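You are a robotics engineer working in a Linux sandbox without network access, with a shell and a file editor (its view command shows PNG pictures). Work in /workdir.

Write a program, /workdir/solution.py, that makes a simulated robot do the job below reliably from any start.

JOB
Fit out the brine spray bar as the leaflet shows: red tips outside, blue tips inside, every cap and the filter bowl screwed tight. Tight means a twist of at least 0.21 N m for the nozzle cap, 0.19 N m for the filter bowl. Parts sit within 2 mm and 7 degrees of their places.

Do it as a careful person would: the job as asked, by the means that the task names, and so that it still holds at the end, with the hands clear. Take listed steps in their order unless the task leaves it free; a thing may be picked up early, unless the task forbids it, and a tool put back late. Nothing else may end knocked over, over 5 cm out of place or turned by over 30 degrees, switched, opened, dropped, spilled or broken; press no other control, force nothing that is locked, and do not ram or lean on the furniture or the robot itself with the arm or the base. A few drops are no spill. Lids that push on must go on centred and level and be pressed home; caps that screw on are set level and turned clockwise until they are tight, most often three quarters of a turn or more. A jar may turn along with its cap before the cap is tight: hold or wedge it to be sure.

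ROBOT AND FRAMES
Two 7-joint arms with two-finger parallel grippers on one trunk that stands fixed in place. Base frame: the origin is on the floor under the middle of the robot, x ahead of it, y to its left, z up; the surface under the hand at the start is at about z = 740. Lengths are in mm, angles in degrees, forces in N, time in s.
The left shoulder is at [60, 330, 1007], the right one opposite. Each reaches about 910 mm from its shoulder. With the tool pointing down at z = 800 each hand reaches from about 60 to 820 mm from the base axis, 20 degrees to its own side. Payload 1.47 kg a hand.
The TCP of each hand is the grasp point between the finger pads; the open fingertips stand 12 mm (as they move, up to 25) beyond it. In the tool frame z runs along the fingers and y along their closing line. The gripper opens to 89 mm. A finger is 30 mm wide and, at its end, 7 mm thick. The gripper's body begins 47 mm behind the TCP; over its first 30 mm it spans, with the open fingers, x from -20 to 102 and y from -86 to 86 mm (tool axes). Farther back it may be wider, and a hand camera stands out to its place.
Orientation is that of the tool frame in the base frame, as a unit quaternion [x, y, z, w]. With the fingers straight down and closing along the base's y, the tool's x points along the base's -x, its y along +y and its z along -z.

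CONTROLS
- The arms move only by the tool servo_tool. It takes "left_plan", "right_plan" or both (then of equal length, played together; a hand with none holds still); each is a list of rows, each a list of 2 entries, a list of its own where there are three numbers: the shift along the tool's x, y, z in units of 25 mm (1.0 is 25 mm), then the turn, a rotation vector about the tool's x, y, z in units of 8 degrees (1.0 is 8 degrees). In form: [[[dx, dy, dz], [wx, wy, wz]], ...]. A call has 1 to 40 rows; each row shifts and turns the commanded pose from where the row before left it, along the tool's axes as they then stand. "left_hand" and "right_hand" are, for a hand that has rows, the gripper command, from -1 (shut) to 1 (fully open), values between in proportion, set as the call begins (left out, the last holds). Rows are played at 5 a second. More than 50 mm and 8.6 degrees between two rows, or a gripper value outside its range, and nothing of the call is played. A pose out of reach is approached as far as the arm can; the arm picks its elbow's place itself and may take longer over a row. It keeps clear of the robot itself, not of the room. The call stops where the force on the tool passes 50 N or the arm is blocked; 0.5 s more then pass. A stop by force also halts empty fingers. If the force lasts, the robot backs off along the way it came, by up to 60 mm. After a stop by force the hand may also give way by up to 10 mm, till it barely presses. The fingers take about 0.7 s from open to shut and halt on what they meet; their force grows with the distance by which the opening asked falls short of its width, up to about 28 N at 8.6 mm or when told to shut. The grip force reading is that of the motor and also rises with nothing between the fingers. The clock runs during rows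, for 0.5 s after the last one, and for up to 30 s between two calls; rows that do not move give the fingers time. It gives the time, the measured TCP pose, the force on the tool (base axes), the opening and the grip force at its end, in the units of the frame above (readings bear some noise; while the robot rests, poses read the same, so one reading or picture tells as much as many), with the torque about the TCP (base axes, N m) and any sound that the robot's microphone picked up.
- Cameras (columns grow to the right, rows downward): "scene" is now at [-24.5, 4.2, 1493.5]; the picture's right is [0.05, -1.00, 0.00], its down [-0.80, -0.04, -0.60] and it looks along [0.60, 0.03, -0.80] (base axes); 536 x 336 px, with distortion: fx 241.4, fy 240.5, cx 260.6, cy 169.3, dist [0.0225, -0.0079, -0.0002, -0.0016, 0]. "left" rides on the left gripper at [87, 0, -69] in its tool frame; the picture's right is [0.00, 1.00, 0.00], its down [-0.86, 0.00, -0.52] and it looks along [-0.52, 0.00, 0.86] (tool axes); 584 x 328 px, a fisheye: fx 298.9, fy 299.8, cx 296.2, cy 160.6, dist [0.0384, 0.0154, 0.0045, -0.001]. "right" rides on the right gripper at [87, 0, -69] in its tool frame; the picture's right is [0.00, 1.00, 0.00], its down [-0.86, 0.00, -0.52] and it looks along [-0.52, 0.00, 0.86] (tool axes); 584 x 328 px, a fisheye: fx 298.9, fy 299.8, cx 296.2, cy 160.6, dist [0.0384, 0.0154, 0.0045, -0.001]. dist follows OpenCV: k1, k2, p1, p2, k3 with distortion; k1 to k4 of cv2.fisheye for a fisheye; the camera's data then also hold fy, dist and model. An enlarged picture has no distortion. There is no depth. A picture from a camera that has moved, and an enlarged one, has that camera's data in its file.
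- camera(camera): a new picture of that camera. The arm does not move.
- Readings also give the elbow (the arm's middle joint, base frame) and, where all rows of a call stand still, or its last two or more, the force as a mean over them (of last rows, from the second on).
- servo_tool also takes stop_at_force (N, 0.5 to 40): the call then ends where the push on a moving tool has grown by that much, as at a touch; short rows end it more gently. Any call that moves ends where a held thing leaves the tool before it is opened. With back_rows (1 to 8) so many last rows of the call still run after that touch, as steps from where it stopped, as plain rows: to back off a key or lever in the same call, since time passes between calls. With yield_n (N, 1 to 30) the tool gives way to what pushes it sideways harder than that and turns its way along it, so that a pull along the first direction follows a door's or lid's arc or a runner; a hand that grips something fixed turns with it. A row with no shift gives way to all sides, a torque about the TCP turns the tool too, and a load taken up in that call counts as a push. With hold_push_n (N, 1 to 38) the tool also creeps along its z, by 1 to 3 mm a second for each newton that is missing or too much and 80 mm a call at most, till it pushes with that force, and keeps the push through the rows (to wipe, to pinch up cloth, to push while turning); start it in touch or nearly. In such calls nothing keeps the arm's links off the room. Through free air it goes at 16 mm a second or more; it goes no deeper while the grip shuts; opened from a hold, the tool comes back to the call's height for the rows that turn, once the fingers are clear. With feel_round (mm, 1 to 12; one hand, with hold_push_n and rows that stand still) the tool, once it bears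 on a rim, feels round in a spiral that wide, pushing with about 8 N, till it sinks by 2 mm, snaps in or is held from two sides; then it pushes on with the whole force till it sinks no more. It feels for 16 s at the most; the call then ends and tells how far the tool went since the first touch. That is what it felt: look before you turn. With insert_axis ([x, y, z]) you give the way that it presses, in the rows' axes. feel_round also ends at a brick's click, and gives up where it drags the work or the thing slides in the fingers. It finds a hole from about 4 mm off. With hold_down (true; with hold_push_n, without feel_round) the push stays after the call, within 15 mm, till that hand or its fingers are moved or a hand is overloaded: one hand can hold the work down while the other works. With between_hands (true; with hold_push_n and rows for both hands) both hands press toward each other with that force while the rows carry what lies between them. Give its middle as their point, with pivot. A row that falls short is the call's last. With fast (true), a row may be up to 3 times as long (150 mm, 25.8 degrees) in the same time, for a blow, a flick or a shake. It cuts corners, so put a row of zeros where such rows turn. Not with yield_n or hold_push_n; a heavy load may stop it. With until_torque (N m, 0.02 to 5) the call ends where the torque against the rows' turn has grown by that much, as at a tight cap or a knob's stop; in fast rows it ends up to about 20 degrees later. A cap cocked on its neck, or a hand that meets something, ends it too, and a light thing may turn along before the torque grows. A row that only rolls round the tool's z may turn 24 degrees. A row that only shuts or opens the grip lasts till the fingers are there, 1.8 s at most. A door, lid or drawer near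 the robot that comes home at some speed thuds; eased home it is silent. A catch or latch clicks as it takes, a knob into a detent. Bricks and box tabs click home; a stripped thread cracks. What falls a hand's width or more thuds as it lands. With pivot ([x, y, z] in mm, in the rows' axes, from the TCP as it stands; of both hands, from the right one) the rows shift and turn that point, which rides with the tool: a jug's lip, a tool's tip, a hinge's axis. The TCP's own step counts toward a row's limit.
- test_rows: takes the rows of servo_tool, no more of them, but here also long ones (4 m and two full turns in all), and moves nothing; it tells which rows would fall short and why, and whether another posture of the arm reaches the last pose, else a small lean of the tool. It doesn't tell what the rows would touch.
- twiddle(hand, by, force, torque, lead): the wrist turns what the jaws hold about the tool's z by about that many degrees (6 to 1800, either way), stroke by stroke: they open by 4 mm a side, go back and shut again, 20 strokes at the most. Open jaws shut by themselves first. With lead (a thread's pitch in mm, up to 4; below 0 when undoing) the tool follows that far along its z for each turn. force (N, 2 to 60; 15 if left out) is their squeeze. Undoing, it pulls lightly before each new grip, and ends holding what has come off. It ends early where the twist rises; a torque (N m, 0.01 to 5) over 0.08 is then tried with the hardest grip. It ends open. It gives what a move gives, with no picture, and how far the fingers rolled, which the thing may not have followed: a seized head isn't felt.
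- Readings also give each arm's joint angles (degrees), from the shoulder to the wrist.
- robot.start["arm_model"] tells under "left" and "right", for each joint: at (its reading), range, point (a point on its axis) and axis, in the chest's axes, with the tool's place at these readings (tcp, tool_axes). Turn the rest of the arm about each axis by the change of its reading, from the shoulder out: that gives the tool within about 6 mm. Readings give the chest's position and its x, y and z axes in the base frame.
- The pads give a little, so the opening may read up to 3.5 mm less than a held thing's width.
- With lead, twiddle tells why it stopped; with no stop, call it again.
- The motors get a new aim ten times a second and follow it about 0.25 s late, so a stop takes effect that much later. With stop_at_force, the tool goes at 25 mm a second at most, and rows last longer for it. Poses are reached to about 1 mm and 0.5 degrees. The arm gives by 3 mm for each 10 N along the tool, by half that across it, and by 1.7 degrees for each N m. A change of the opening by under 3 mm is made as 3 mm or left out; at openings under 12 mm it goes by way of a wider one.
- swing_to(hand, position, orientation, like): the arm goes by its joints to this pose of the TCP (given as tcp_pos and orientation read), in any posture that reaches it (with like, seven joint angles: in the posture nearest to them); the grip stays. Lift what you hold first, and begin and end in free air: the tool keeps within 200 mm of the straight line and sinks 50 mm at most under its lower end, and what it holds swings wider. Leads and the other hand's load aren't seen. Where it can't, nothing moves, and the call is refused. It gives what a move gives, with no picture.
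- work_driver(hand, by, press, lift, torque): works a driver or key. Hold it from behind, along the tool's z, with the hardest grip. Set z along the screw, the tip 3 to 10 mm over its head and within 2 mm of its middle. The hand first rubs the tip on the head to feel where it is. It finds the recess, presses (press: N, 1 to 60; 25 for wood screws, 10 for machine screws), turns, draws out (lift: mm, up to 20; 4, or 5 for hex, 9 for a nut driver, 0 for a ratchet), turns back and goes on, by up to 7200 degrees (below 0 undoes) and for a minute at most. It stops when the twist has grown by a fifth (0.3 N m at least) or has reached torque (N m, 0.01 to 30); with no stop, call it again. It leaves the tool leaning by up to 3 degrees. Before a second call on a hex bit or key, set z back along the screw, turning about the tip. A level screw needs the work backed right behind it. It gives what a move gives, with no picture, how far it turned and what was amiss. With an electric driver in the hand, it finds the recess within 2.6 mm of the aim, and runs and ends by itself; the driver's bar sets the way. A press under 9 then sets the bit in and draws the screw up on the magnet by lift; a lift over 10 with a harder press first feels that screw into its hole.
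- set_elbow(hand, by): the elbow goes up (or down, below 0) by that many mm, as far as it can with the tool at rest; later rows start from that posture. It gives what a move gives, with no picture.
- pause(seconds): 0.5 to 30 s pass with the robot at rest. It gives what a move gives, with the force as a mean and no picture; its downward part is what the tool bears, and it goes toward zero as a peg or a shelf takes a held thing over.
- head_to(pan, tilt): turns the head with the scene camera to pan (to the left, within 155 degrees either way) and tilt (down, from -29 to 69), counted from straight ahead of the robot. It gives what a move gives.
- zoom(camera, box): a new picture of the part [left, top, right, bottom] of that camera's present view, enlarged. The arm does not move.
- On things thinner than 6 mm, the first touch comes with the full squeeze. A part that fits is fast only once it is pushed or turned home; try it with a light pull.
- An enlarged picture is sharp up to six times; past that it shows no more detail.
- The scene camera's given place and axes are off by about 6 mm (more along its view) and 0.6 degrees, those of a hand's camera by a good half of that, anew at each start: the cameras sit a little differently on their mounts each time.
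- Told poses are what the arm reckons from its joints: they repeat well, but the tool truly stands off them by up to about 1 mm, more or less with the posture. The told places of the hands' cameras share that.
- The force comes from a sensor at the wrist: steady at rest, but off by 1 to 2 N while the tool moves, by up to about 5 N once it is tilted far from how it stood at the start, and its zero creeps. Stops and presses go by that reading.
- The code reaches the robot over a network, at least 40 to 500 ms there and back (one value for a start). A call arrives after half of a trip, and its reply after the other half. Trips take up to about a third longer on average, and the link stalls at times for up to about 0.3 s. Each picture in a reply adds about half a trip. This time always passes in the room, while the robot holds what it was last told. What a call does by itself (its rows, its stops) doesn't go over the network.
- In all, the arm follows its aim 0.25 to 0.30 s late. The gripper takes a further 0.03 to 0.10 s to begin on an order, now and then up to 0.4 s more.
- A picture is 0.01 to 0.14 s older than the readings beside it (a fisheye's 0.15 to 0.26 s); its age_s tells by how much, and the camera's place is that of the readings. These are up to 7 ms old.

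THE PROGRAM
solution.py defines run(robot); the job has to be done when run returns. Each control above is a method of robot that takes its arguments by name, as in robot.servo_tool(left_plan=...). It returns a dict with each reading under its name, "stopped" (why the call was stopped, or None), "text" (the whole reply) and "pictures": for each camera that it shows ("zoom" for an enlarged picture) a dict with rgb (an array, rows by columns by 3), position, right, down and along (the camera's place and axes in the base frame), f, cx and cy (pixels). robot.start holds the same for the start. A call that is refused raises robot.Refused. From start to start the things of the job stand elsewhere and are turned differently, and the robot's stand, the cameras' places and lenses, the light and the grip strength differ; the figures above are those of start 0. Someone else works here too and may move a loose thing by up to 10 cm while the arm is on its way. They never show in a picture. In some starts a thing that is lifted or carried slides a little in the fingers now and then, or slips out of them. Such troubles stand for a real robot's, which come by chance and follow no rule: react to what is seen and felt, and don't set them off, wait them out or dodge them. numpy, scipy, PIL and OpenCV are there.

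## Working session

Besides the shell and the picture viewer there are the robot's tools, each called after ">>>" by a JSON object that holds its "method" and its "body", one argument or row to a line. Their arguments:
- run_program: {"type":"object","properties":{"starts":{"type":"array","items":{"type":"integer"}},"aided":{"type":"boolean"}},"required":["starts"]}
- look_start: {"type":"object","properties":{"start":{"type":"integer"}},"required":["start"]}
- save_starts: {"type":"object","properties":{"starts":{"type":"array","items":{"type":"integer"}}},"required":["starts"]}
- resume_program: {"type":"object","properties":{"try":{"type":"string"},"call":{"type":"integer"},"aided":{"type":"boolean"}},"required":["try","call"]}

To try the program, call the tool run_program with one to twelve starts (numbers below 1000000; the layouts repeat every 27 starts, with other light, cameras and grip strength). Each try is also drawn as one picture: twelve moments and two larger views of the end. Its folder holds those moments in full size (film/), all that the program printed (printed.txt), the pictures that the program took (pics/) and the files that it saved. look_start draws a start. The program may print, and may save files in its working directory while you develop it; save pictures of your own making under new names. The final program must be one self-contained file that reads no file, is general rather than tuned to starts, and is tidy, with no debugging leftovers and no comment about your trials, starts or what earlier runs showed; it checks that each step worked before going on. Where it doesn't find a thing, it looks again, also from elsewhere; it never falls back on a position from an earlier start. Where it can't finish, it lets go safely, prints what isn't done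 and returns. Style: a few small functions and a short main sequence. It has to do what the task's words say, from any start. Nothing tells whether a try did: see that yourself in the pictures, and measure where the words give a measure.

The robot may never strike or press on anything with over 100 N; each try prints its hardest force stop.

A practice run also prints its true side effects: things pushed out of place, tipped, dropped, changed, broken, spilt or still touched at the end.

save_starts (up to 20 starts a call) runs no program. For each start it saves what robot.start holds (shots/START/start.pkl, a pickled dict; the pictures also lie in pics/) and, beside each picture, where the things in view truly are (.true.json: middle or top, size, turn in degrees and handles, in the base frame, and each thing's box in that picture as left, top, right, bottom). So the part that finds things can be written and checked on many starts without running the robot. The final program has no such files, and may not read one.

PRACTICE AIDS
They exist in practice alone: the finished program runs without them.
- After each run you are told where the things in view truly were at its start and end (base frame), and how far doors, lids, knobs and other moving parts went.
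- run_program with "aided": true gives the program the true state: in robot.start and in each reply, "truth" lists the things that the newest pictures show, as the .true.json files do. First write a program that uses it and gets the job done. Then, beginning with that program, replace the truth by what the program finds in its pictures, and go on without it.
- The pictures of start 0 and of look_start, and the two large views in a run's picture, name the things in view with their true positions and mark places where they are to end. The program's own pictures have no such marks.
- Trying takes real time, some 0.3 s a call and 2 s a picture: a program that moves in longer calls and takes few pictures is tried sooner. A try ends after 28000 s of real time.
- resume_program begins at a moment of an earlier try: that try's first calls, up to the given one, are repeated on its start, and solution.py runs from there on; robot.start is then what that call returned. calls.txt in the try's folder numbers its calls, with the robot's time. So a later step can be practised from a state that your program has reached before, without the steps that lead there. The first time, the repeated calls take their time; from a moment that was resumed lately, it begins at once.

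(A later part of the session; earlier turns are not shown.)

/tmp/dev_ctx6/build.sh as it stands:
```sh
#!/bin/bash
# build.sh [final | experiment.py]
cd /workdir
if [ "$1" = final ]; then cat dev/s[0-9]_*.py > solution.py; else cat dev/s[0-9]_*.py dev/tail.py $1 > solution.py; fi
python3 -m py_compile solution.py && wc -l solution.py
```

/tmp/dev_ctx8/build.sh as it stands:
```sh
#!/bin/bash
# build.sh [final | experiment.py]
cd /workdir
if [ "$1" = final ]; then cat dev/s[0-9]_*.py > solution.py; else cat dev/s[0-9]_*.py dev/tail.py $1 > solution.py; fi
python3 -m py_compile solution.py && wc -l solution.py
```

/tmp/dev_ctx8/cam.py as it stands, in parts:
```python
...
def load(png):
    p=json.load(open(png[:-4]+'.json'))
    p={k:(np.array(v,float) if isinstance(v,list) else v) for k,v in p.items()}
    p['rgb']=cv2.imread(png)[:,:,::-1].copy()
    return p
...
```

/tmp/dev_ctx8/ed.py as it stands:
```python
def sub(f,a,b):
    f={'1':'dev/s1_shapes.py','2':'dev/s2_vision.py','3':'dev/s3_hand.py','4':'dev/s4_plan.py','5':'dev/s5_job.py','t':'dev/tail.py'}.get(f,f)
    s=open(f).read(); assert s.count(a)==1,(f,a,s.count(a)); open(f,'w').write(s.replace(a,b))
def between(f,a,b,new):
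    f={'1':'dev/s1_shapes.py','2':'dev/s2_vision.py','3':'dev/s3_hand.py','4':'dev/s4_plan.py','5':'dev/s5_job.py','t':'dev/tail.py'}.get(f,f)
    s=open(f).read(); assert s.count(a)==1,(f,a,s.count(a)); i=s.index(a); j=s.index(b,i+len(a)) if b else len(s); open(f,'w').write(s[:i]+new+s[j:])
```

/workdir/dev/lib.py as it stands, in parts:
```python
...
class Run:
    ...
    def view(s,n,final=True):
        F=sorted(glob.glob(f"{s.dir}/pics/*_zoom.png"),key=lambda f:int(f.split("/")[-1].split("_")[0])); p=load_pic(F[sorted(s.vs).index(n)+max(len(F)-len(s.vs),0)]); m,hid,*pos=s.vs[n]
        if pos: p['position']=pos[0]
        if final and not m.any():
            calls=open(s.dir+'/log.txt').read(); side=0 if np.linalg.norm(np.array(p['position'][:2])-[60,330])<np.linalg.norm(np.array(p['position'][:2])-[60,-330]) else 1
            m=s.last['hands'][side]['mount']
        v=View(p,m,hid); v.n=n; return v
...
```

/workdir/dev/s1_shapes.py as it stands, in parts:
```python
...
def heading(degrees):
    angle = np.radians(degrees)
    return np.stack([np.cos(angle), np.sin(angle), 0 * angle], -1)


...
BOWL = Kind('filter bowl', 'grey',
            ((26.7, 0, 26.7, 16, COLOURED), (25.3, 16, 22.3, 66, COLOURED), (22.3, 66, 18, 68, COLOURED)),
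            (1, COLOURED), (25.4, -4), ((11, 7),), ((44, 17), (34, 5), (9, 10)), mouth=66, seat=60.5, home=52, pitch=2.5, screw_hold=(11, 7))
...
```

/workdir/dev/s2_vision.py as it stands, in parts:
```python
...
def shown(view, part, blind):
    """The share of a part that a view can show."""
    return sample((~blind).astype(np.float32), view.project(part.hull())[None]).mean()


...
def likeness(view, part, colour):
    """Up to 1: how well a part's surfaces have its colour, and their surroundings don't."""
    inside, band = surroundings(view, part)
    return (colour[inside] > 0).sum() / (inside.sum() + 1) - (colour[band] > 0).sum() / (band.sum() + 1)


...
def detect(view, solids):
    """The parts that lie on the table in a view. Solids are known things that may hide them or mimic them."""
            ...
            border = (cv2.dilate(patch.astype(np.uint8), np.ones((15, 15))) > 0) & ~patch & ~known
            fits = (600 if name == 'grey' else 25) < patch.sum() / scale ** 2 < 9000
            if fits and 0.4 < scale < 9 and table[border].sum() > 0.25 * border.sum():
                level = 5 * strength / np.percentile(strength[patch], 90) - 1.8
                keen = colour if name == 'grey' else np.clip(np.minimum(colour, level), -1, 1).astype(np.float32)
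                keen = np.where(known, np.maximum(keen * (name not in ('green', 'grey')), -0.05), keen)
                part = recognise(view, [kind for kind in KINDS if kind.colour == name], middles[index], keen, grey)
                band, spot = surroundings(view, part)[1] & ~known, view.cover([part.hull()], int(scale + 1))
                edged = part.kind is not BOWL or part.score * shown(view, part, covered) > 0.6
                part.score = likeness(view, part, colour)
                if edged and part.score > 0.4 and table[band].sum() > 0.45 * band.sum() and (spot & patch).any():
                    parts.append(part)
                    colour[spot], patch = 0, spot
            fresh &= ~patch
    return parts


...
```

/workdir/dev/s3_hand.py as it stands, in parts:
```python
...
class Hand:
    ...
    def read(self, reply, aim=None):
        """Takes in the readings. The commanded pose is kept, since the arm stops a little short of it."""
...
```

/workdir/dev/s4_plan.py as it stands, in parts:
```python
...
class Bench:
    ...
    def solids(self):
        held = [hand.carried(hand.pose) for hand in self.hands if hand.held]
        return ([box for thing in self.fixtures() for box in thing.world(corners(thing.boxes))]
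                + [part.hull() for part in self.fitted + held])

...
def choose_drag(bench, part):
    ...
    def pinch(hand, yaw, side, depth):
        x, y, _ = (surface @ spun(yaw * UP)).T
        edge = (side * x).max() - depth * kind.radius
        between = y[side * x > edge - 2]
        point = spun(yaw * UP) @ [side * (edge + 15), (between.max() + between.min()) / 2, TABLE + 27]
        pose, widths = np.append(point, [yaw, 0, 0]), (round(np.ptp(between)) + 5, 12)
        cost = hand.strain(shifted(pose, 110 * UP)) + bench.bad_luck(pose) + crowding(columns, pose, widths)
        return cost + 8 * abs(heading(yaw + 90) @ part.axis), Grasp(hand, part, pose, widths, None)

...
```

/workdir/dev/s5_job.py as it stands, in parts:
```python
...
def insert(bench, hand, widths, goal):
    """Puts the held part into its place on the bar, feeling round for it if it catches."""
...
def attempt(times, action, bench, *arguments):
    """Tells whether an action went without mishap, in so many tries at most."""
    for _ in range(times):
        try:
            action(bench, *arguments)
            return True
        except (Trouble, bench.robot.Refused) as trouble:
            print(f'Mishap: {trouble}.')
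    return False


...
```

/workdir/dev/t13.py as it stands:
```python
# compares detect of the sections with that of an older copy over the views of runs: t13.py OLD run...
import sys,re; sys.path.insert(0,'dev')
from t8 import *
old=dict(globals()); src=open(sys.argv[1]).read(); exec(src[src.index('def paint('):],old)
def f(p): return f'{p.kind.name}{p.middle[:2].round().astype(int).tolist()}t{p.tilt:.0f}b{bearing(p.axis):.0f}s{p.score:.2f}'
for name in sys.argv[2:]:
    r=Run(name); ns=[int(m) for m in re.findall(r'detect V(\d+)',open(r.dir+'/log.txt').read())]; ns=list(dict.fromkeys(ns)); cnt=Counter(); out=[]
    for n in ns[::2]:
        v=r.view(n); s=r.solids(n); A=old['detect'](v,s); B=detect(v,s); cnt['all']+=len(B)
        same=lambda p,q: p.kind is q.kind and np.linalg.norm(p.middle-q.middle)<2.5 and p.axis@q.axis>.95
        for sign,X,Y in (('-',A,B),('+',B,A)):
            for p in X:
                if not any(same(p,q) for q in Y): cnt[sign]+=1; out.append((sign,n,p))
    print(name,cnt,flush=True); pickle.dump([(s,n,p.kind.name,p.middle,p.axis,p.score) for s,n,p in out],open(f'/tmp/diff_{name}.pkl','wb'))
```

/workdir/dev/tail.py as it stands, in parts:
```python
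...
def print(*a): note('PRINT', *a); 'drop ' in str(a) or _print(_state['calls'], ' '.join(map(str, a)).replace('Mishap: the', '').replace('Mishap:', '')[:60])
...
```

```bash
cd /workdir; export OMP_NUM_THREADS=1; W=230 dev/lg 030_start11 180 300 "place_fix|elbow|park|^[0-9]+ [0-9]+ <(strainer|cap|red|blue|filter)" | cut -c1-230 | grep -v "detect V.* -> ()" | sed 's/<red tip[^>]*>,\?//g; s/<blue tip[^>]*>,\?//g; s/<cap[^>]*>,\?//g; s/<filter[^>]*>,\?//g' | head -70; W=200 dev/lg 030_start15 1549 1700 "place_fix|elbow|park" | grep -v "detect V.* -> ()" | head -30
```

```text
 193 368 detect V182 -> (  <strainer [580.11, 26.99, 746.4] t85.0 b163 s0.48>, <strainer [378.15, -28.55, 754.0] t0.0 b-112 s0.43>, <red tip
 193 368 detect V185 -> (    <strainer [379.1
 193 368 detect V190 -> (   <strainer [613.11, -199.94, 754.0] t0.0 b-73 s0.84>, <strainer [
 193 368 detect V193 -> (  <strainer [613.75, -198.78, 754.0] t0.0 b174 s0.84>, <strainer [379.66, -26.96, 754.0] t0.0 b-175 s0.55>, <str
 193 368 <take_stock -> None 
 196 385 choose_grasp <strainer [579.82, 27.0, 746.4] t85.0 b160 s0.77> 175 -> (G[left [585.8 27.2 767.1 182.1 0. 0. ] rel212 (37, 9) held[-6. -0. 20.7] c52], Goal[[649.8 369.6] None 90]) (5.0s)
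 197 387 > look_at left [585.8 27.2 767.1 182.1 0. 0. ] <strainer [579.82, 27.0, 746.4] t85.0 b160 s0.77>
 199 394 detect V199 -> ( ) 
 199 394 <look_at -> <strainer [579.82, 27.0, 746.4] t85.0 b160 s0.77> 
 200 394 choose_grasp <strainer [579.82, 27.0, 746.4] t85.0 b160 s0.77> 175 -> (G[left [585.8 27.2 767.1 182.1 0. 0. ] rel212 (37, 9) held[-6. -0. 20.7] c51], Goal[[649.8 369.6] None 90]) (4.9s)
 200 394 > take G[left [585.8 27.2 767.1 182.1 0. 0. ] rel212 (37, 9) held[-6. -0. 20.7] c51]
 201 401 grip 37 -> None w37.2 gf0.0 
 206 410 refine V206 <strainer [579.82, 27.0, 746.4] t85.0 b160 s0.77> -> <strainer [581.26, 28.71, 746.4] t85.0 b165 s0.00> 
 206 410 likeness -> 0.00 
 206 410 ! take Trouble('the strainer is not between the fingers')
 206 410 PRINT Trying again: the strainer is not between the fingers.
 206 410 > take_stock 
 221 440 detect V210 -> (    <filt
 221 440 detect V213 -> (    <strainer [377.
 221 440 detect V218 -> (   <strainer [615.11, -198.04, 754.0] t0.0 b159 s0.81>, <strainer 
 221 440 detect V221 -> (  <strainer [616.45, -197.98, 754.0] t0.0 b102 s0.53>,  <blue
 221 440 <take_stock -> None 
 222 440 choose_grasp <strainer [381.17, -26.16, 754.0] t0.0 b-142 s0.78> 175 -> (G[right [381.2 -26.2 785.1 100. 0. 0. ] rel57 (27, 15) held[-0. -0. 31.1] c4], Goal[[550. -5.] 175 0.0]) (3.5s)
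 223 450 > look_at right [381.2 -26.2 785.1 100. 0. 0. ] <strainer [381.17, -26.16, 754.0] t0.0 b-142 s0.78>
 225 454 detect V225 -> ( <strainer [380.38, -26.65, 754.0] t0.0 b-62 s0.93>,   <blue tip
 225 454 <look_at -> <strainer [380.38, -26.65, 754.0] t0.0 b-62 s0.93> 
 226 454 choose_grasp <strainer [380.38, -26.65, 754.0] t0.0 b-62 s0.93> 175 -> (G[right [380.4 -26.6 785.1 100. 0. 0. ] rel57 (27, 15) held[-0. 0. 31.1] c4], Goal[[550. -5.] 175 0.0]) (3.6s)
 226 454 > take G[right [380.4 -26.6 785.1 100. 0. 0. ] rel57 (27, 15) held[-0. 0. 31.1] c4]
 227 460 grip 27 -> None w26.5 gf0.0 
 232 468 refine V232 <strainer [380.38, -26.65, 754.0] t0.0 b-62 s0.93> -> <strainer [380.27, -26.59, 753.97] t0.1 b-79 s0.99> 
 232 468 refine V232 <strainer [380.27, -26.59, 753.97] t0.1 b-79 s0.99> -> <strainer [380.22, -26.27, 753.63] t0.2 b-79 s0.99> 
 236 472 settle [380.3 -26.6 785.1 100. 0. 0. ] -> None at [380.1 -26.6 784.4 100.1 0. 0. ] w26.5 F[-0.2, -0.1, -0.1] Tz-0.01 q[-1.9, 32.2, 124.8] e1280 
 237 474 grip 0 -> None w14.8 gf28.2 
 239 477 > insert right (27, 15) Goal[[550. -5.] 175 0.0]
 242 481 refine V242 <strainer [549.87, -5.77, 869.27] t0.1 b-21 s0.99> -> <strainer [549.93, -5.73, 869.27] t0.1 b-55 s0.95> 
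 242 481 examine_load -> None <strainer [0.01, -0.06, 30.43] t179.8 b21 s0.95>[0.003, 0.001, -1.0] 
 244 485 feel [549.9 -4.9 867.4 110. 0.1 0.2] -> False at [549.9 -5.4 867.3 109.8 0.2 -0. ] w14.8 F[0.0, 0.1, -0.2] Tz0.0 q[-1.2, 56.3, 104.5] e1240 
 248 489 settle [549.9 -4.9 863.4 110. 0.1 0.2] -> None at [550.3 -5.7 863.8 109.8 0.2 -0. ] w14.8 F[0.0, 0.1, -0.1] Tz0.0 q[-1.2, 55.8, 104.5] e1240 
 249 492 feel [549.9 -4.9 844.4 110. 0.1 0.2] -> False at [550. -5.2 843.8 109.8 0.2 -0. ] w14.8 F[0.2, 0.2, -0.1] Tz-0.01 q[-1.3, 53.2, 104.5] e1234 
 252 495 refine V252 <strainer [549.99, -5.0, 802.0] t0.0 b0 s0.00> -> <strainer [549.84, -5.05, 802.96] t0.8 b-168 s1.00> 
 252 495 inspect right strainer 175 48 -> None 
 252 495 > fit strainer 255
 253 495 choose_grasp <strainer [616.45, -197.98, 754.0] t0.0 b102 s0.53> 255 -> (G[right [616.5 -198. 785.1 310. 0. 0. ] rel297 (27, 15) held[-0. -0. 31.1] c3], Goal[[550.1 -84.8] 255 0.0]) (2.4s)
 254 499 > look_at right [616.5 -198. 785.1 310. 0. 0. ] <strainer [616.45, -197.98, 754.0] t0.0 b102 s0.53>
 257 508 detect V257 -> (<strainer [614.59, -199.04, 754.0] t0.0 b-25 s0.92>) 
 257 508 <look_at -> <strainer [614.59, -199.04, 754.0] t0.0 b-25 s0.92> 
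 258 508 choose_grasp <strainer [614.59, -199.04, 754.0] t0.0 b-25 s0.92> 255 -> (G[right [614.6 -199. 785.1 320. 0. 0. ] rel307 (27, 15) held[0. -0. 31.1] c2], Goal[[550.1 -84.8] 255 0.0]) (1.3s)
 258 508 > take G[right [614.6 -199. 785.1 320. 0. 0. ] rel307 (27, 15) held[0. -0. 31.1] c2]
 259 511 grip 27 -> None w26.5 gf0.0 
 264 520 refine V264 <strainer [614.59, -199.04, 754.0] t0.0 b-25 s0.92> -> <strainer [614.59, -199.04, 754.0] t0.0 b-25 s0.00> 
 264 520 likeness -> 0.00 
 264 520 ! take Trouble('the strainer is not between the fingers')
 264 520 PRINT Trying again: the strainer is not between the fingers.
 264 520 > take_stock 
 281 559 detect V270 -> (  ) 
 281 559 detect V273 -> (   ) 
 281 559 detect V278 -> (  <strainer [582.65, 25.22, 746.4] t85.0 b155 s0.46>, <strainer [607.45, -258.59, 746.4] t85.0 b75 s0.58>, <blue t
 281 559 detect V281 -> ( <strainer [608.42, -257.76, 746.4] t85.0 b85 s0.48>) 
 281 559 <take_stock -> None 
 282 559 choose_grasp <strainer [582.65, 25.22, 746.4] t85.0 b155 s0.46> 255 -> (G[right [588.6 25. 767.1 357.5 0. 0. ] rel324 (37, 9) held[6. 0. 20.7] c54], Goal[[349.5 -350.2] None 90]) (5.0s)
 283 570 > look_at right [588.6 25. 767.1 357.5 0. 0. ] <strainer [582.65, 25.22, 746.4] t85.0 b155 s0.46>
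 286 575 detect V286 -> () 
 286 575 <look_at -> <strainer [582.65, 25.22, 746.4] t85.0 b155 s0.46> 
 287 575 choose_grasp <strainer [582.65, 25.22, 746.4] t85.0 b155 s0.46> 255 -> (G[right [588.6 25. 767.1 357.5 0. 0. ] rel324 (37, 9) held[6. 0. 20.7] c54], Goal[[349.5 -350.2] None 90]) (5.0s)
 287 575 > take G[right [588.6 25. 767.1 357.5 0. 0. ] rel324 (37, 9) held[6. 0. 20.7] c54]
 288 582 grip 37 -> None w37.2 gf0.0 
 293 591 refine V293 <strainer [582.65, 25.22, 746.4] t85.0 b155 s0.46> -> <strainer [580.88, 28.23, 746.39] t85.0 b157 s0.19> 
 293 591 likeness -> 0.03 
 293 591 refine V293 <strainer [582.65, 25.22, 746.4] t85.0 b155 s0.46> -> <strainer [582.65, 25.22, 746.4] t85.0 b155 s0.00> 
 295 594 stopped: in row 1 (right hand): the force on the tool changed by as much as 
1549 3258 refine V1549 <filter bowl [601.24, 120.05, 834.5] t0.0 b0 s0.00> -> <filter bowl [601.2, 120.01, 834.02] t1.5 b109 s0.42> 
1549 3258 refine V1549 <filter bowl [601.24, 120.05, 834.5] t0.0 b0 s0.00> -> <filter bowl [597.91, 120.64, 835.45] t8.7 b-52 s0.38> 
1549 3258 ! inspect Trouble('the filter bowl does not sit in its place')
1549 3258 PRINT Trying again: the filter bowl does not sit in its place.
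1549 3258 > take_stock 
1563 3290 detect V1552 -> (<blue tip [534.79, 16.77, 746.7] t96.0 b83 s0.78>) 
1563 3290 detect V1555 -> (<blue tip [532.2, 13.48, 749.0] t0.0 b153 s0.66>) 
1563 3290 detect V1560 -> (<blue tip [535.3, 13.23, 746.7] t96.0 b-100 s0.83>) 
1563 3290 detect V1563 -> (<blue tip [532.85, 11.62, 749.0] t0.0 b-135 s0.71>) 
1563 3290 <take_stock -> None 
1569 3306 detect V1569 -> (<blue tip [534.31, 13.31, 746.7] t96.0 b86 s0.88>) 
1573 3313 detect V1573 -> (<blue tip [534.17, 12.98, 746.7] t96.0 b87 s0.83>) 
1575 3318 detect V1575 -> (<blue tip [532.79, 14.1, 746.7] t96.0 b90 s0.93>) 
1587 3344 detect V1587 -> (<cap [636.13, -285.11, 748.0] t180.0 b21 s0.43>) 
1603 3372 PRINT Trying again: no filter bowl was found.
1603 3372 > take_stock 
1619 3409 detect V1608 -> (<blue tip [531.57, 2.78, 749.0] t0.0 b148 s0.65>, <filter bowl [430.72, 255.26, 774.0] t180.0 b34 s0.75>) 
1619 3409 detect V1611 -> (<blue tip [532.7, 13.7, 749.0] t180.0 b129 s0.82>) 
1619 3409 detect V1616 -> (<blue tip [531.84, 10.02, 749.0] t0.0 b-15 s0.81>, <filter bowl [426.83, 263.89, 774.0] t0.0 b20 s0.65>) 
1619 3409 <take_stock -> None 
1622 3417 choose_grasp <filter bowl [426.83, 263.89, 774.0] t0.0 b20 s0.65> 0 -> (G[left [426.8 263.9 766.2 299.7 0. 0. ] rel310 (65, 53) held[-0. 0. -7.8] c3], Goal[[601.2 120. ] 0 0.0]) (1.1s)
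1623 3420 > look_at left [426.8 263.9 766.2 299.7 0. 0. ] <filter bowl [426.83, 263.89, 774.0] t0.0 b20 s0.65>
1625 3424 detect V1625 -> (<blue tip [534.77, 10.77, 746.7] t96.0 b89 s0.78>, <filter bowl [432.62, 256.54, 774.01] t180.0 b68 s0.76>) 
1625 3424 <look_at -> <filter bowl [432.62, 256.54, 774.01] t180.0 b68 s0.76> 
1626 3424 choose_grasp <filter bowl [432.62, 256.54, 774.01] t180.0 b68 s0.76> 0 -> (G[left [431.6 259.3 815.1 289.7 0. -20. ] rel300 (65, 53) held[11.3 0. 39.6] c28], Goal[[662. 319.1] None 90]) 
1626 3424 > take G[left [431.6 259.3 815.1 289.7 0. -20. ] rel300 (65, 53) held[11.3 0. 39.6] c28]
1627 3428 grip 65 -> None w65.1 gf0.1 
1633 3437 refine V1633 <filter bowl [432.62, 256.54, 774.01] t180.0 b68 s0.76> -> <filter bowl [432.68, 256.94, 774.03] t180.0 b64 s0.88> 
1633 3437 refine V1633 <filter bowl [432.68, 256.94, 774.03] t180.0 b64 s0.88> -> <filter bowl [432.57, 257.27, 774.5] t180.0 b178 s0.89> 
1637 3442 settle [431.7 259.7 815.2 289.7 0. -20. ] -> None at [431.8 260.1 815.6 289.7 -0.1 -19.9] w65.1 F[-0.5, 0.1, 0.3] Tz0.06 q[41.0, 29.3, 79.7] e1303 
```

```bash
cd /workdir; ls shots | head -30 | tr '\n' ' '; python3 - <<'E'
import json,glob
from collections import Counter
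for s in (0,11,15):
    names={}
    for f in glob.glob(f'shots/{s}/pics/*.true.json'):
        d=json.load(open(f))
        for t in (d if isinstance(d,list) else d.get('things',[])): names[t.get('name')]=t
    print(s,sorted(names))
E
grep -n "blue tip" runs/030_start15/log.txt | grep -E "fit|inspect|DROP|PRINT" | cut -c1-170; cat runs/030_start15/printed.txt | tail -20
```

```text
0 1 10 11 12 13 14 15 16 17 18 19 2 3 4 5 6 7 8 9 0 ['blue spray tip', 'filter bowl', 'filter screen', 'nozzle cap', 'red spray tip', 'strainer block', 'tip strainer']
11 ['blue spray tip', 'filter bowl', 'filter screen', 'leaflet', 'nozzle cap', 'red spray tip', 'strainer block', 'tip strainer']
15 ['blue spray tip', 'filter bowl', 'filter screen', 'leaflet', 'nozzle cap', 'red spray tip', 'strainer block', 'tip strainer']
363: 494    999 > fit  blue tip 175
382: 527   1058   inspect left blue tip 175 76 -> None  
383: 527   1058 > fit  blue tip 255
396: 550   1106     DROP <blue tip [641.43, -125.93, 866.95] t25.1 b85 s1.00> bar [245.2  41.7]
398: 552   1109   PRINT The blue tip left the fingers early; looking whether it fell into its place.
403: 556   1118   ! inspect Trouble('the blue tip does not sit in its place')
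404: 556   1118   PRINT Trying again: the blue tip does not sit in its place.
460: 626   1271   PRINT Trying again: there is no room to set the blue tip down.
526: 718   1458   inspect right blue tip 255 76 -> None  
626 re is no room to set the blue tip down.
1147  cap does not go into its place.
1244  cap does not go into its place.
1603  no filter bowl was found.
```

```bash
cd /workdir; python3 - <<'E'
import json,glob
for s in (15,):
  for f in sorted(glob.glob(f'shots/{s}/pics/*scene*.true.json')):
        d=json.load(open(f))
        for t in (d if isinstance(d,list) else d.get('things',[])): print({k:v for k,v in t.items() if k not in('box',)})
E
W=200 dev/lg 030_start15 460 630 "place_fix|elbow|park|refine|likeness|settle|grip|detect|^[0-9]+ [0-9]+ <(strainer|cap|red|blue|filter)" | head -40
```

```text
{'name': 'tip strainer', 'centre': [573.0, 309.0, 754.0], 'size': [15.0, 15.0, 28.0], 'yaw': 135.0, 'tilt': 0, 'foot_top_z': [740.0, 768.0]}
{'name': 'red spray tip', 'centre': [545.0, -2.0, 749.0], 'size': [15.0, 15.0, 18.0], 'yaw': -113.0, 'tilt': 0, 'foot_top_z': [740.0, 758.0]}
{'name': 'tip strainer', 'centre': [510.0, -126.0, 754.0], 'size': [15.0, 15.0, 28.0], 'yaw': 51.0, 'tilt': 0, 'foot_top_z': [740.0, 768.0]}
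{'name': 'blue spray tip', 'centre': [422.0, 108.0, 749.0], 'size': [15.0, 15.0, 18.0], 'yaw': -82.0, 'tilt': 0, 'foot_top_z': [740.0, 758.0]}
{'name': 'tip strainer', 'centre': [645.0, -53.0, 754.0], 'size': [15.0, 15.0, 28.0], 'yaw': -139.0, 'tilt': 0, 'foot_top_z': [740.0, 768.0]}
{'name': 'blue spray tip', 'centre': [676.0, -102.0, 749.0], 'size': [15.0, 15.0, 18.0], 'yaw': -86.0, 'tilt': 0, 'foot_top_z': [740.0, 758.0]}
{'name': 'tip strainer', 'centre': [365.0, 148.0, 754.0], 'size': [15.0, 15.0, 28.0], 'yaw': 178.0, 'tilt': 0, 'foot_top_z': [740.0, 768.0]}
{'name': 'red spray tip', 'centre': [491.0, -70.0, 749.0], 'size': [15.0, 15.0, 18.0], 'yaw': -85.0, 'tilt': 0, 'foot_top_z': [740.0, 758.0]}
{'name': 'filter screen', 'centre': [377.0, 307.0, 770.0], 'size': [25.0, 25.0, 60.0], 'yaw': -45.0, 'tilt': 0, 'foot_top_z': [740.0, 800.0]}
{'name': 'nozzle cap', 'centre': [567.0, 202.0, 748.0], 'size': [32.0, 32.0, 16.0], 'yaw': 17.0, 'tilt': 0, 'foot_top_z': [740.0, 756.0]}
{'name': 'nozzle cap', 'centre': [672.0, -5.0, 748.0], 'size': [32.0, 32.0, 16.0], 'yaw': -164.0, 'tilt': 0, 'foot_top_z': [740.0, 756.0]}
{'name': 'nozzle cap', 'centre': [376.0, -256.0, 748.0], 'size': [32.0, 32.0, 16.0], 'yaw': 98.0, 'tilt': 0, 'foot_top_z': [740.0, 756.0]}
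{'name': 'nozzle cap', 'centre': [380.0, -79.0, 748.0], 'size': [32.0, 32.0, 16.0], 'yaw': -2.0, 'tilt': 0, 'foot_top_z': [740.0, 756.0]}
{'name': 'filter bowl', 'centre': [674.0, 159.0, 765.0], 'size': [54.0, 54.0, 68.0], 'yaw': -17.0, 'tilt': 94, 'foot_top_z': [736.0, 795.0]}
{'name': 'strainer block', 'centre': [490.0, 120.0, 749.0], 'size': [180.0, 44.0, 18.0], 'yaw': -90.0, 'tilt': 0, 'foot_top_z': [740.0, 758.0]}
{'name': 'leaflet', 'centre': [837.0, -19.0, 873.0], 'size': [420.0, 193.0, 265.0], 'yaw': -92.0, 'tilt': 0, 'foot_top_z': [740.0, 1005.0]}
 461 940 inspect left red tip 95 76 -> None 
 461 940 > fit red tip 335
 464 949 choose_grasp <red tip [490.52, -70.95, 749.0] t0.0 b169 s0.97> 335 -> (G[right [490.5 -70.9 772. 219.7 0. 0. ] rel189 (27, 12) held[0. 0. 23.] c2], Goal[[599.4 -214.9] 335 0.0]) 
 465 952 > look_at right [490.5 -70.9 772. 219.7 0. 0. ] <red tip [490.52, -70.95, 749.0] t0.0 b169 s0.97>
 467 956 <look_at -> <red tip [491.43, -69.25, 749.0] t0.0 b163 s0.96> 
 468 956 choose_grasp <red tip [491.43, -69.25, 749.0] t0.0 b163 s0.96> 335 -> (G[right [491.4 -69.2 772. 219.7 0. 0. ] rel189 (27, 12) held[0. 0. 23.] c2], Goal[[599.4 -214.9] 335 0.0]) 
 468 956 > take G[right [491.4 -69.2 772. 219.7 0. 0. ] rel189 (27, 12) held[0. 0. 23.] c2]
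 481 980 > insert right (27, 12) Goal[[599.4 -214.9] 335 0.0]
 484 984 examine_load -> None <red tip [-0.46, -0.19, 22.7] t179.6 b-31 s1.00>[0.007, -0.004, -1.0] 
 486 990 feel [599.8 -215. 856.7 210. -0.2 0.4] -> False at [599.5 -215.2 856.3 209.9 -0.1 0.5] w11.5 F[-1.7, -0.2, 0.7] Tz-0.02 q[-11.4, 51.2, -10.2] e1255 
 491 996 feel [599.8 -215. 845.7 210. -0.2 0.4] -> False at [599.8 -215.5 847.3 209.9 -0.1 0.5] w11.5 F[-2.3, -0.4, 3.0] Tz-0.03 q[-11.9, 49.9, -10.0] e1253 
 494 999 inspect right red tip 335 76 -> None 
 494 999 > fit blue tip 175
 497 1007 choose_grasp <blue tip [423.8, 107.34, 749.0] t0.0 b171 s0.62> 175 -> (G[left [423.8 107.3 772. 269.7 0. 0. ] rel301 (27, 12) held[-0. 0. 23.] c3], Goal[[600.6 -55.1] 175 0.0]) (1.3s)
 498 1010 > look_at left [423.8 107.3 772. 269.7 0. 0. ] <blue tip [423.8, 107.34, 749.0] t0.0 b171 s0.62>
 500 1015 <look_at -> <blue tip [421.64, 108.0, 749.0] t0.0 b44 s0.85> 
 501 1015 choose_grasp <blue tip [421.64, 108.0, 749.0] t0.0 b44 s0.85> 175 -> (G[left [421.6 108. 772. 269.7 0. 0. ] rel301 (27, 12) held[-0. -0. 23.] c2], Goal[[600.6 -55.1] 175 0.0]) 
 501 1015 > take G[left [421.6 108. 772. 269.7 0. 0. ] rel301 (27, 12) held[-0. -0. 23.] c2]
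 514 1038 > insert left (27, 12) Goal[[600.6 -55.1] 175 0.0]
 517 1043 examine_load -> None <blue tip [0.78, 0.15, 22.99] t179.9 b-119 s1.00>[-0.001, -0.002, -1.0] 
 519 1048 feel [600.3 -55.8 857. 260. -0.1 -0.1] -> False at [600.6 -55.9 856.8 260.3 -0.3 -0.4] w11.8 F[0.4, 0.1, -0.6] Tz-0.01 q[-1.5, 65.7, 116.4] e1175 
 524 1054 feel [600.3 -55.8 846. 260. -0.1 -0.1] -> False at [600.6 -56.2 847.9 260. -0.2 -0. ] w11.8 F[0.8, -0.1, 2.2] Tz-0.01 q[-1.8, 64.3, 116.4] e1174 
 527 1058 inspect left blue tip 175 76 -> None 
 527 1058 > fit blue tip 255
 530 1069 choose_grasp <blue tip [676.37, -100.25, 749.0] t0.0 b-31 s0.68> 255 -> (G[right [676.4 -100.2 772. 89.7 0. 0. ] rel69 (27, 12) held[-0. 0. 23.] c3], Goal[[599.4 -134.7] 255 0.0]) (1.8s)
 531 1071 > look_at right [676.4 -100.2 772. 89.7 0. 0. ] <blue tip [676.37, -100.25, 749.0] t0.0 b-31 s0.68>
 533 1076 <look_at -> <blue tip [676.2, -103.26, 749.0] t0.0 b74 s0.80> 
 534 1076 choose_grasp <blue tip [676.2, -103.26, 749.0] t0.0 b74 s0.80> 255 -> (G[right [676.2 -103.3 772. 89.7 0. 0. ] rel69 (27, 12) held[0. 0. 23.] c2], Goal[[599.4 -134.7] 255 0.0]) (1.2s)
 534 1076 > take G[right [676.2 -103.3 772. 89.7 0. 0. ] rel69 (27, 12) held[0. 0. 23.] c2]
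 547 1100 > insert right (27, 12) Goal[[599.4 -134.7] 255 0.0]
 550 1106 DROP <blue tip [641.43, -125.93, 866.95] t25.1 b85 s1.00> bar [245.2 41.7]
 552 1109 ! insert Trouble('drop blue tip')
 552 1109 PRINT The blue tip left the fingers early; looking whether it fell into its place.
 556 1118 ! inspect Trouble('the blue tip does not sit in its place')
 556 1118 PRINT Trying again: the blue tip does not sit in its place.
 556 1118 > take_stock 
 572 1157 <take_stock -> None 
 573 1157 choose_grasp <blue tip [692.23, -162.3, 749.0] t0.0 b-106 s0.60> 255 -> (G[right [692.2 -162.3 772. 309.7 0. 0. ] rel295 (27, 12) held[0. 0. 23.] c3], Goal[[599.4 -134.7] 255 0.0]) (2.0s)
 574 1165 > look_at right [692.2 -162.3 772. 309.7 0. 0. ] <blue tip [692.23, -162.3, 749.0] t0.0 b-106 s0.60>
 577 1174 <look_at -> <blue tip [688.98, -161.41, 746.7] t96.0 b150 s0.92> 
```

```bash
cd /workdir; export OMP_NUM_THREADS=1; cp dev/s2_vision.py /tmp/s2_old9.py; python3 - <<'E'
import sys; sys.path.insert(0,'dev')
from ed import *
sub('2',"""                edged = part.kind is not BOWL or part.score * shown(view, part, covered) > 0.6
                part.score = likeness(view, part, colour)
                if edged and part.score > 0.4 and table[band].sum() > 0.45 * band.sum() and (spot & patch).any():
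""","""                edges, part.score = part.score * shown(view, part, covered), likeness(view, part, colour)
                sure = edges > 0.6 and part.score > 0.25 if part.kind is BOWL else part.score > 0.4
                if sure and table[band].sum() > 0.45 * band.sum() and (spot & patch).any():
""")
sub('4',"return cost + 8 * abs(heading(yaw + 90) @ part.axis), Grasp","return cost + (8 + 12 / depth) * abs(heading(yaw + 90) @ part.axis), Grasp")
sub('5',"except (Trouble, bench.robot.Refused) as trouble:","except (Trouble, bench.robot.Refused, ValueError, cv2.error) as trouble:")
E
dev/build.sh; (timeout 550 python3 dev/t13.py /tmp/s2_old9.py 030_start18 > /tmp/o1.txt 2>&1 &) ; timeout 550 python3 dev/t13.py /tmp/s2_old9.py 030_start15 030_start8; sleep 5; cat /tmp/o1.txt
```

```text
1558 solution.py
030_start15 Counter({'all': 151})
030_start8 Counter({'all': 195})
030_start18 Counter({'all': 150})
```

```bash
cd /workdir; export OMP_NUM_THREADS=1; python3 - <<'E'
import sys,re; sys.path.insert(0,'dev')
from t8 import *
r=Run('030_start18')
ns=[int(m) for m in re.findall(r'detect V(\d+)',open(r.dir+'/log.txt').read())]
for n in [n for n in ns if 1670<n<1930]:
    ps=detect(r.view(n),r.solids(n))
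    if ps: print(n,[(p.kind.name,p.middle.round(),round(p.tilt),round(p.score,2)) for p in ps])
E
```

```text
1697 [('filter bowl', array([338., 113., 765.]), 94, np.float64(0.34))]
1715 [('cap', array([ 636., -331.,  748.]), 180, np.float64(0.45))]
1761 [('filter bowl', array([335., 113., 765.]), 94, np.float64(0.33))]
1825 [('filter bowl', array([338., 113., 765.]), 94, np.float64(0.35))]
1864 [('cap', array([ 606., -407.,  748.]), 0, np.float64(0.52))]
1889 [('filter bowl', array([335., 113., 765.]), 94, np.float64(0.33))]
```

>>> {"method": "run_program", "body": {
  "starts": [35,37,38,41,42,44,45]
}}

```text
start 35: the program ran to its end; ended at 830 s after 583 calls; force stops 0; side effects: none; picture: runs/036_start35/film.png
truly, at the start (base frame, mm): tip strainer middle [513.0, 43.0, 754.0], turned -92.0 degrees; red spray tip middle [690.0, -317.0, 749.0], turned 18.0 degrees; tip strainer middle [820.0, 146.0, 754.0], turned 4.0 degrees; blue spray tip middle [579.0, -413.0, 749.0], turned -12.0 degrees; tip strainer middle [532.0, 168.0, 754.0], turned -146.0 degrees; blue spray tip middle [771.0, -77.0, 749.0], turned 64.0 degrees; tip strainer middle [645.0, -28.0, 754.0], turned 22.0 degrees; red spray tip middle [758.0, -408.0, 749.0], turned -155.0 degrees; filter screen middle [579.0, -51.0, 770.0], turned 134.0 degrees; nozzle cap middle [607.0, 346.0, 748.0], turned -158.0 degrees; nozzle cap middle [552.0, 321.0, 748.0], turned -169.0 degrees; nozzle cap middle [646.0, -157.0, 748.0], turned 142.0 degrees; nozzle cap middle [747.0, -292.0, 748.0], turned -93.0 degrees; filter bowl middle [528.0, -144.0, 765.0], turned 162.0 degrees; strainer block middle [590.0, 120.0, 749.0], turned -90.0 degrees
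truly, at the end (base frame, mm): tip strainer middle [513.0, 43.0, 754.0], turned -92.0 degrees; red spray tip middle [690.0, -317.0, 749.0], turned 18.0 degrees; tip strainer middle [820.0, 146.0, 754.0], turned 4.0 degrees; blue spray tip middle [579.0, -413.0, 749.0], turned -12.0 degrees; tip strainer middle [500.0, 241.0, 754.0], turned 174.0 degrees; tip strainer middle [645.0, -28.0, 754.0], turned 22.0 degrees; red spray tip middle [758.0, -408.0, 749.0], turned -155.0 degrees; filter screen middle [579.0, -51.0, 770.0], turned 134.0 degrees; nozzle cap middle [607.0, 346.0, 748.0], turned -158.0 degrees; nozzle cap middle [552.0, 321.0, 748.0], turned -169.0 degrees; nozzle cap middle [646.0, -157.0, 748.0], turned 142.0 degrees; nozzle cap middle [747.0, -292.0, 748.0], turned -93.0 degrees; filter bowl middle [528.0, -144.0, 765.0], turned 162.0 degrees
583 Not done: fit strainer, fit strainer, fit strainer, fit stra

start 37: the program ran to its end; ended at 1709 s after 876 calls; force stops 0; side effects: none; picture: runs/036_start37/film.png
truly, at the start (base frame, mm): tip strainer middle [432.0, 383.0, 754.0], turned 149.0 degrees; red spray tip middle [329.0, -226.0, 749.0], turned 4.0 degrees; tip strainer middle [529.0, 67.0, 754.0], turned -33.0 degrees; blue spray tip middle [413.0, -101.0, 749.0], turned 13.0 degrees; tip strainer middle [541.0, 260.0, 754.0], turned -149.0 degrees; blue spray tip middle [320.0, -80.0, 749.0], turned 48.0 degrees; tip strainer middle [521.0, 322.0, 754.0], turned -93.0 degrees; red spray tip middle [450.0, -345.0, 749.0], turned -37.0 degrees; filter screen middle [526.0, -18.0, 770.0], turned -65.0 degrees; nozzle cap middle [239.0, 163.0, 748.0], turned -50.0 degrees; nozzle cap middle [233.0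, 383.0, 748.0], turned 156.0 degrees; nozzle cap middle [384.0, -48.0, 748.0], turned 0.0 degrees; nozzle cap middle [533.0, -334.0, 748.0], turned 24.0 degrees; filter bowl middle [320.0, 62.0, 765.0], turned -3.0 degrees; strainer block middle [340.0, 220.0, 749.0], turned -90.0 degrees; leaflet middle [688.0, 1.0, 873.0], turned -83.0 degrees
truly, at the end (base frame, mm): tip strainer middle [450.0, 125.0, 802.0], turned 141.0 degrees; red spray tip middle [450.0, 125.0, 825.0], turned -3.0 degrees; tip strainer middle [449.0, -115.0, 802.0], turned -29.0 degrees; blue spray tip middle [450.0, -35.0, 825.0], turned -5.0 degrees; tip strainer middle [450.0, -35.0, 802.0], turned -93.0 degrees; blue spray tip middle [450.0, 45.0, 825.0], turned 54.0 degrees; tip strainer middle [450.0, 45.0, 802.0], turned -112.0 degrees; red spray tip middle [450.0, -115.0, 825.0], turned -40.0 degrees; filter screen middle [450.0, 220.0, 822.0], turned -63.0 degrees; nozzle cap middle [450.0, 45.0, 814.0], turned 132.0 degrees; nozzle cap middle [450.0, 125.0, 814.0], turned -24.0 degrees; nozzle cap middle [450.0, -35.0, 814.0], turned -180.0 degrees; nozzle cap middle [450.0, -115.0, 814.0], turned -143.0 degrees; filter bowl middle [450.0, 220.0, 826.0], turned -91.0 degrees
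202  strainer is not between the fingers.

start 38: the program ran to its end; ended at 1576 s after 815 calls; force stops 0; side effects: none; picture: runs/036_start38/film.png
truly, at the start (base frame, mm): tip strainer middle [633.0, 267.0, 754.0], turned -168.0 degrees; red spray tip middle [650.0, 168.0, 749.0], turned -37.0 degrees; tip strainer middle [492.0, 154.0, 754.0], turned 160.0 degrees; blue spray tip middle [378.0, 21.0, 749.0], turned -159.0 degrees; tip strainer middle [380.0, -28.0, 754.0], turned 175.0 degrees; blue spray tip middle [388.0, -133.0, 749.0], turned -45.0 degrees; tip strainer middle [614.0, -199.0, 754.0], turned -14.0 degrees; red spray tip middle [322.0, 8.0, 749.0], turned -24.0 degrees; filter screen middle [616.0, 24.0, 770.0], turned 54.0 degrees; nozzle cap middle [547.0, 235.0, 748.0], turned 17.0 degrees; nozzle cap middle [367.0, 215.0, 748.0], turned -20.0 degrees; nozzle cap middle [481.0, -154.0, 748.0], turned -114.0 degrees; nozzle cap middle [499.0, -98.0, 748.0], turned -177.0 degrees; filter bowl middle [384.0, 343.0, 765.0], turned -72.0 degrees; strainer block middle [440.0, 170.0, 749.0], turned -90.0 degrees
truly, at the end (base frame, mm): tip strainer middle [550.0, -86.0, 802.0], turned 176.0 degrees; red spray tip middle [550.0, 75.0, 824.0], turned -74.0 degrees; tip strainer middle [550.0, 75.0, 802.0], turned 160.0 degrees; blue spray tip middle [550.0, -5.0, 825.0], turned -178.0 degrees; tip strainer middle [550.0, -165.0, 802.0], turned 164.0 degrees; blue spray tip middle [550.0, -86.0, 825.0], turned -64.0 degrees; tip strainer middle [550.0, -5.0, 802.0], turned -18.0 degrees; red spray tip middle [550.0, -165.0, 825.0], turned -32.0 degrees; filter screen middle [551.0, 170.0, 822.0],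 turned 64.0 degrees; nozzle cap middle [550.0, 75.0, 814.0], turned 161.0 degrees; nozzle cap middle [550.0, -5.0, 814.0], turned -152.0 degrees; nozzle cap middle [550.0, -165.0, 814.0], turned 86.0 degrees; nozzle cap middle [550.0, -85.0, 814.0], turned 1.0 degrees; filter bowl middle [550.0, 170.0, 826.0], turned 79.0 degrees
664  filter bowl slipped out of the fingers.

start 41: the program ran to its end; ended at 1577 s after 782 calls; force stops 0; side effects: none; picture: runs/036_start41/film.png
truly, at the start (base frame, mm): tip strainer middle [635.0, 241.0, 754.0], turned -133.0 degrees; red spray tip middle [683.0, -368.0, 749.0], turned -97.0 degrees; tip strainer middle [723.0, -14.0, 754.0], turned -176.0 degrees; blue spray tip middle [452.0, -79.0, 749.0], turned 142.0 degrees; tip strainer middle [514.0, 194.0, 754.0], turned 155.0 degrees; blue spray tip middle [612.0, -49.0, 749.0], turned -119.0 degrees; tip strainer middle [445.0, -212.0, 754.0], turned -115.0 degrees; red spray tip middle [593.0, -85.0, 749.0], turned -16.0 degrees; filter screen middle [578.0, 255.0, 770.0], turned -3.0 degrees; nozzle cap middle [509.0, 292.0, 748.0], turned 135.0 degrees; nozzle cap middle [688.0, 194.0, 748.0], turned 173.0 degrees; nozzle cap middle [568.0, -254.0, 748.0], turned -66.0 degrees; nozzle cap middle [765.0, -429.0, 748.0], turned 35.0 degrees; filter bowl middle [513.0, -157.0, 765.0], turned 165.0 degrees; strainer block middle [540.0, 70.0, 749.0], turned -90.0 degrees
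truly, at the end (base frame, mm): tip strainer middle [650.0, -25.0, 802.0], turned -52.0 degrees; red spray tip middle [650.0, -266.0, 825.0], turned -112.0 degrees; tip strainer middle [649.0, -185.0, 802.0], turned 105.0 degrees; blue spray tip middle [650.0, -186.0, 825.0], turned 125.0 degrees; tip strainer middle [650.0, -105.0, 802.0], turned 111.0 degrees; blue spray tip middle [650.0, -105.0, 825.0], turned -162.0 degrees; tip strainer middle [650.0, -265.0, 802.0], turned -122.0 degrees; red spray tip middle [651.0, -25.0, 825.0], turned -19.0 degrees; filter screen middle [651.0, 70.0, 822.0], turned -13.0 degrees; nozzle cap middle [650.0, -25.0, 814.0], turned -43.0 degrees; nozzle cap middle [650.0, -105.0, 814.0], turned -13.0 degrees; nozzle cap middle [650.0, -185.0, 814.0], turned 103.0 degrees; nozzle cap middle [650.0, -265.0, 814.0], turned 129.0 degrees; filter bowl middle [650.0, 70.0, 826.0], turned -37.0 degrees
560  cap is not between the fingers.

start 42: the program ran to its end; ended at 1536 s after 780 calls; force stops 0; side effects: none; picture: runs/036_start42/film.png
truly, at the start (base frame, mm): tip strainer middle [573.0, 309.0, 754.0], turned 135.0 degrees; red spray tip middle [545.0, -2.0, 749.0], turned -113.0 degrees; tip strainer middle [510.0, -126.0, 754.0], turned 51.0 degrees; blue spray tip middle [422.0, 108.0, 749.0], turned -82.0 degrees; tip strainer middle [645.0, -53.0, 754.0], turned -139.0 degrees; blue spray tip middle [676.0, -102.0, 749.0], turned -86.0 degrees; tip strainer middle [365.0, 148.0, 754.0], turned 178.0 degrees; red spray tip middle [491.0, -70.0, 749.0], turned -85.0 degrees; filter screen middle [377.0, 307.0, 770.0], turned -45.0 degrees; nozzle cap middle [567.0, 202.0, 748.0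], turned 17.0 degrees; nozzle cap middle [672.0, -5.0, 748.0], turned -164.0 degrees; nozzle cap middle [376.0, -256.0, 748.0], turned 98.0 degrees; nozzle cap middle [380.0, -79.0, 748.0], turned -2.0 degrees; filter bowl middle [674.0, 159.0, 765.0], turned -17.0 degrees; strainer block middle [490.0, 120.0, 749.0], turned -90.0 degrees
truly, at the end (base frame, mm): tip strainer middle [601.0, 25.0, 802.0], turned 135.0 degrees; red spray tip middle [600.0, -215.0, 825.0], turned -124.0 degrees; tip strainer middle [600.0, -216.0, 802.0], turned 72.0 degrees; blue spray tip middle [600.0, -56.0, 825.0], turned -101.0 degrees; tip strainer middle [600.0, -136.0, 802.0], turned -150.0 degrees; blue spray tip middle [600.0, -135.0, 825.0], turned -85.0 degrees; tip strainer middle [600.0, -56.0, 802.0], turned 165.0 degrees; red spray tip middle [600.0, 25.0, 825.0], turned -86.0 degrees; filter screen middle [601.0, 120.0, 822.0], turned -44.0 degrees; nozzle cap middle [600.0, 25.0, 814.0], turned 173.0 degrees; nozzle cap middle [600.0, -55.0, 814.0], turned -8.0 degrees; nozzle cap middle [600.0, -215.0, 814.0], turned -86.0 degrees; nozzle cap middle [600.0, -135.0, 814.0], turned -174.0 degrees; filter bowl middle [600.0, 120.0, 826.0], turned -115.0 degrees

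start 44: the program ran to its end; ended at 1582 s after 820 calls; force stops 0; side effects: none; picture: runs/036_start44/film.png
truly, at the start (base frame, mm): tip strainer middle [438.0, -27.0, 754.0], turned 107.0 degrees; red spray tip middle [516.0, -349.0, 749.0], turned -118.0 degrees; tip strainer middle [385.0, -91.0, 754.0], turned -56.0 degrees; blue spray tip middle [646.0, -179.0, 749.0], turned 146.0 degrees; tip strainer middle [350.0, 85.0, 754.0], turned 43.0 degrees; blue spray tip middle [443.0, -92.0, 749.0], turned 19.0 degrees; tip strainer middle [504.0, 114.0, 754.0], turned 109.0 degrees; red spray tip middle [422.0, -348.0, 749.0], turned -86.0 degrees; filter screen middle [428.0, -141.0, 770.0], turned -13.0 degrees; nozzle cap middle [367.0, 153.0, 748.0], turned -165.0 degrees; nozzle cap middle [358.0, 288.0, 748.0], turned 179.0 degrees; nozzle cap middle [324.0, -157.0, 748.0], turned -124.0 degrees; nozzle cap middle [520.0, -62.0, 748.0], turned -69.0 degrees; filter bowl middle [312.0, -32.0, 765.0], turned -22.0 degrees; strainer block middle [440.0, 70.0, 749.0], turned -90.0 degrees
truly, at the end (base frame, mm): tip strainer middle [550.0, -186.0, 802.0], turned 76.0 degrees; red spray tip middle [550.0, -25.0, 824.0], turned -128.0 degrees; tip strainer middle [550.0, -265.0, 802.0], turned -70.0 degrees; blue spray tip middle [550.0, -185.0, 825.0], turned 138.0 degrees; tip strainer middle [550.0, -105.0, 802.0], turned 47.0 degrees; blue spray tip middle [550.0, -106.0, 825.0], turned -2.0 degrees; tip strainer middle [550.0, -25.0, 802.0], turned 88.0 degrees; red spray tip middle [549.0, -265.0, 825.0], turned -95.0 degrees; filter screen middle [550.0, 70.0, 822.0], turned -13.0 degrees; nozzle cap middle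 [550.0, -105.0, 814.0], turned 23.0 degrees; nozzle cap middle [550.0, -25.0, 814.0], turned -88.0 degrees; nozzle cap middle [550.0, -265.0, 814.0], turned 53.0 degrees; nozzle cap middle [550.0, -185.0, 814.0], turned 67.0 degrees; filter bowl middle [550.0, 70.0, 826.0], turned -135.0 degrees
141  strainer is no longer where it was.
670  filter bowl is no longer where it was.

start 45: the program ran to its end; ended at 1475 s after 802 calls; force stops 0; side effects: none; picture: runs/036_start45/film.png
truly, at the start (base frame, mm): tip strainer middle [478.0, 207.0, 754.0], turned 179.0 degrees; red spray tip middle [485.0, -308.0, 749.0], turned -83.0 degrees; tip strainer middle [560.0, 117.0, 754.0], turned 70.0 degrees; blue spray tip middle [457.0, -157.0, 749.0], turned 94.0 degrees; tip strainer middle [598.0, 217.0, 754.0], turned -133.0 degrees; blue spray tip middle [531.0, -89.0, 749.0], turned 50.0 degrees; tip strainer middle [491.0, -58.0, 754.0], turned 108.0 degrees; red spray tip middle [404.0, -215.0, 749.0], turned 7.0 degrees; filter screen middle [569.0, -180.0, 770.0], turned 126.0 degrees; nozzle cap middle [675.0, 270.0, 748.0], turned -59.0 degrees; nozzle cap middle [664.0, 79.0, 748.0], turned -21.0 degrees; nozzle cap middle [477.0, -107.0, 748.0], turned 50.0 degrees; nozzle cap middle [526.0, -369.0, 748.0], turned 64.0 degrees; filter bowl middle [375.0, 5.0, 765.0], turned 82.0 degrees; strainer block middle [490.0, 70.0, 749.0], turned -90.0 degrees
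truly, at the end (base frame, mm): tip strainer middle [600.0, -105.0, 802.0], turned 167.0 degrees; red spray tip middle [600.0, -265.0, 825.0], turned -94.0 degrees; tip strainer middle [600.0, -186.0, 802.0], turned 75.0 degrees; blue spray tip middle [600.0, -185.0, 825.0], turned 85.0 degrees; tip strainer middle [600.0, -26.0, 802.0], turned -130.0 degrees; blue spray tip middle [600.0, -105.0, 825.0], turned 31.0 degrees; tip strainer middle [600.0, -265.0, 802.0], turned 110.0 degrees; red spray tip middle [600.0, -25.0, 825.0], turned -3.0 degrees; filter screen middle [600.0, 70.0, 822.0], turned 117.0 degrees; nozzle cap middle [600.0, -25.0, 814.0], turned 118.0 degrees; nozzle cap middle [600.0, -105.0, 814.0], turned 147.0 degrees; nozzle cap middle [600.0, -185.0, 814.0], turned -130.0 degrees; nozzle cap middle [600.0, -265.0, 814.0], turned -69.0 degrees; filter bowl middle [600.0, 70.0, 826.0], turned -107.0 degrees
315  blue tip is not between the fingers.
```

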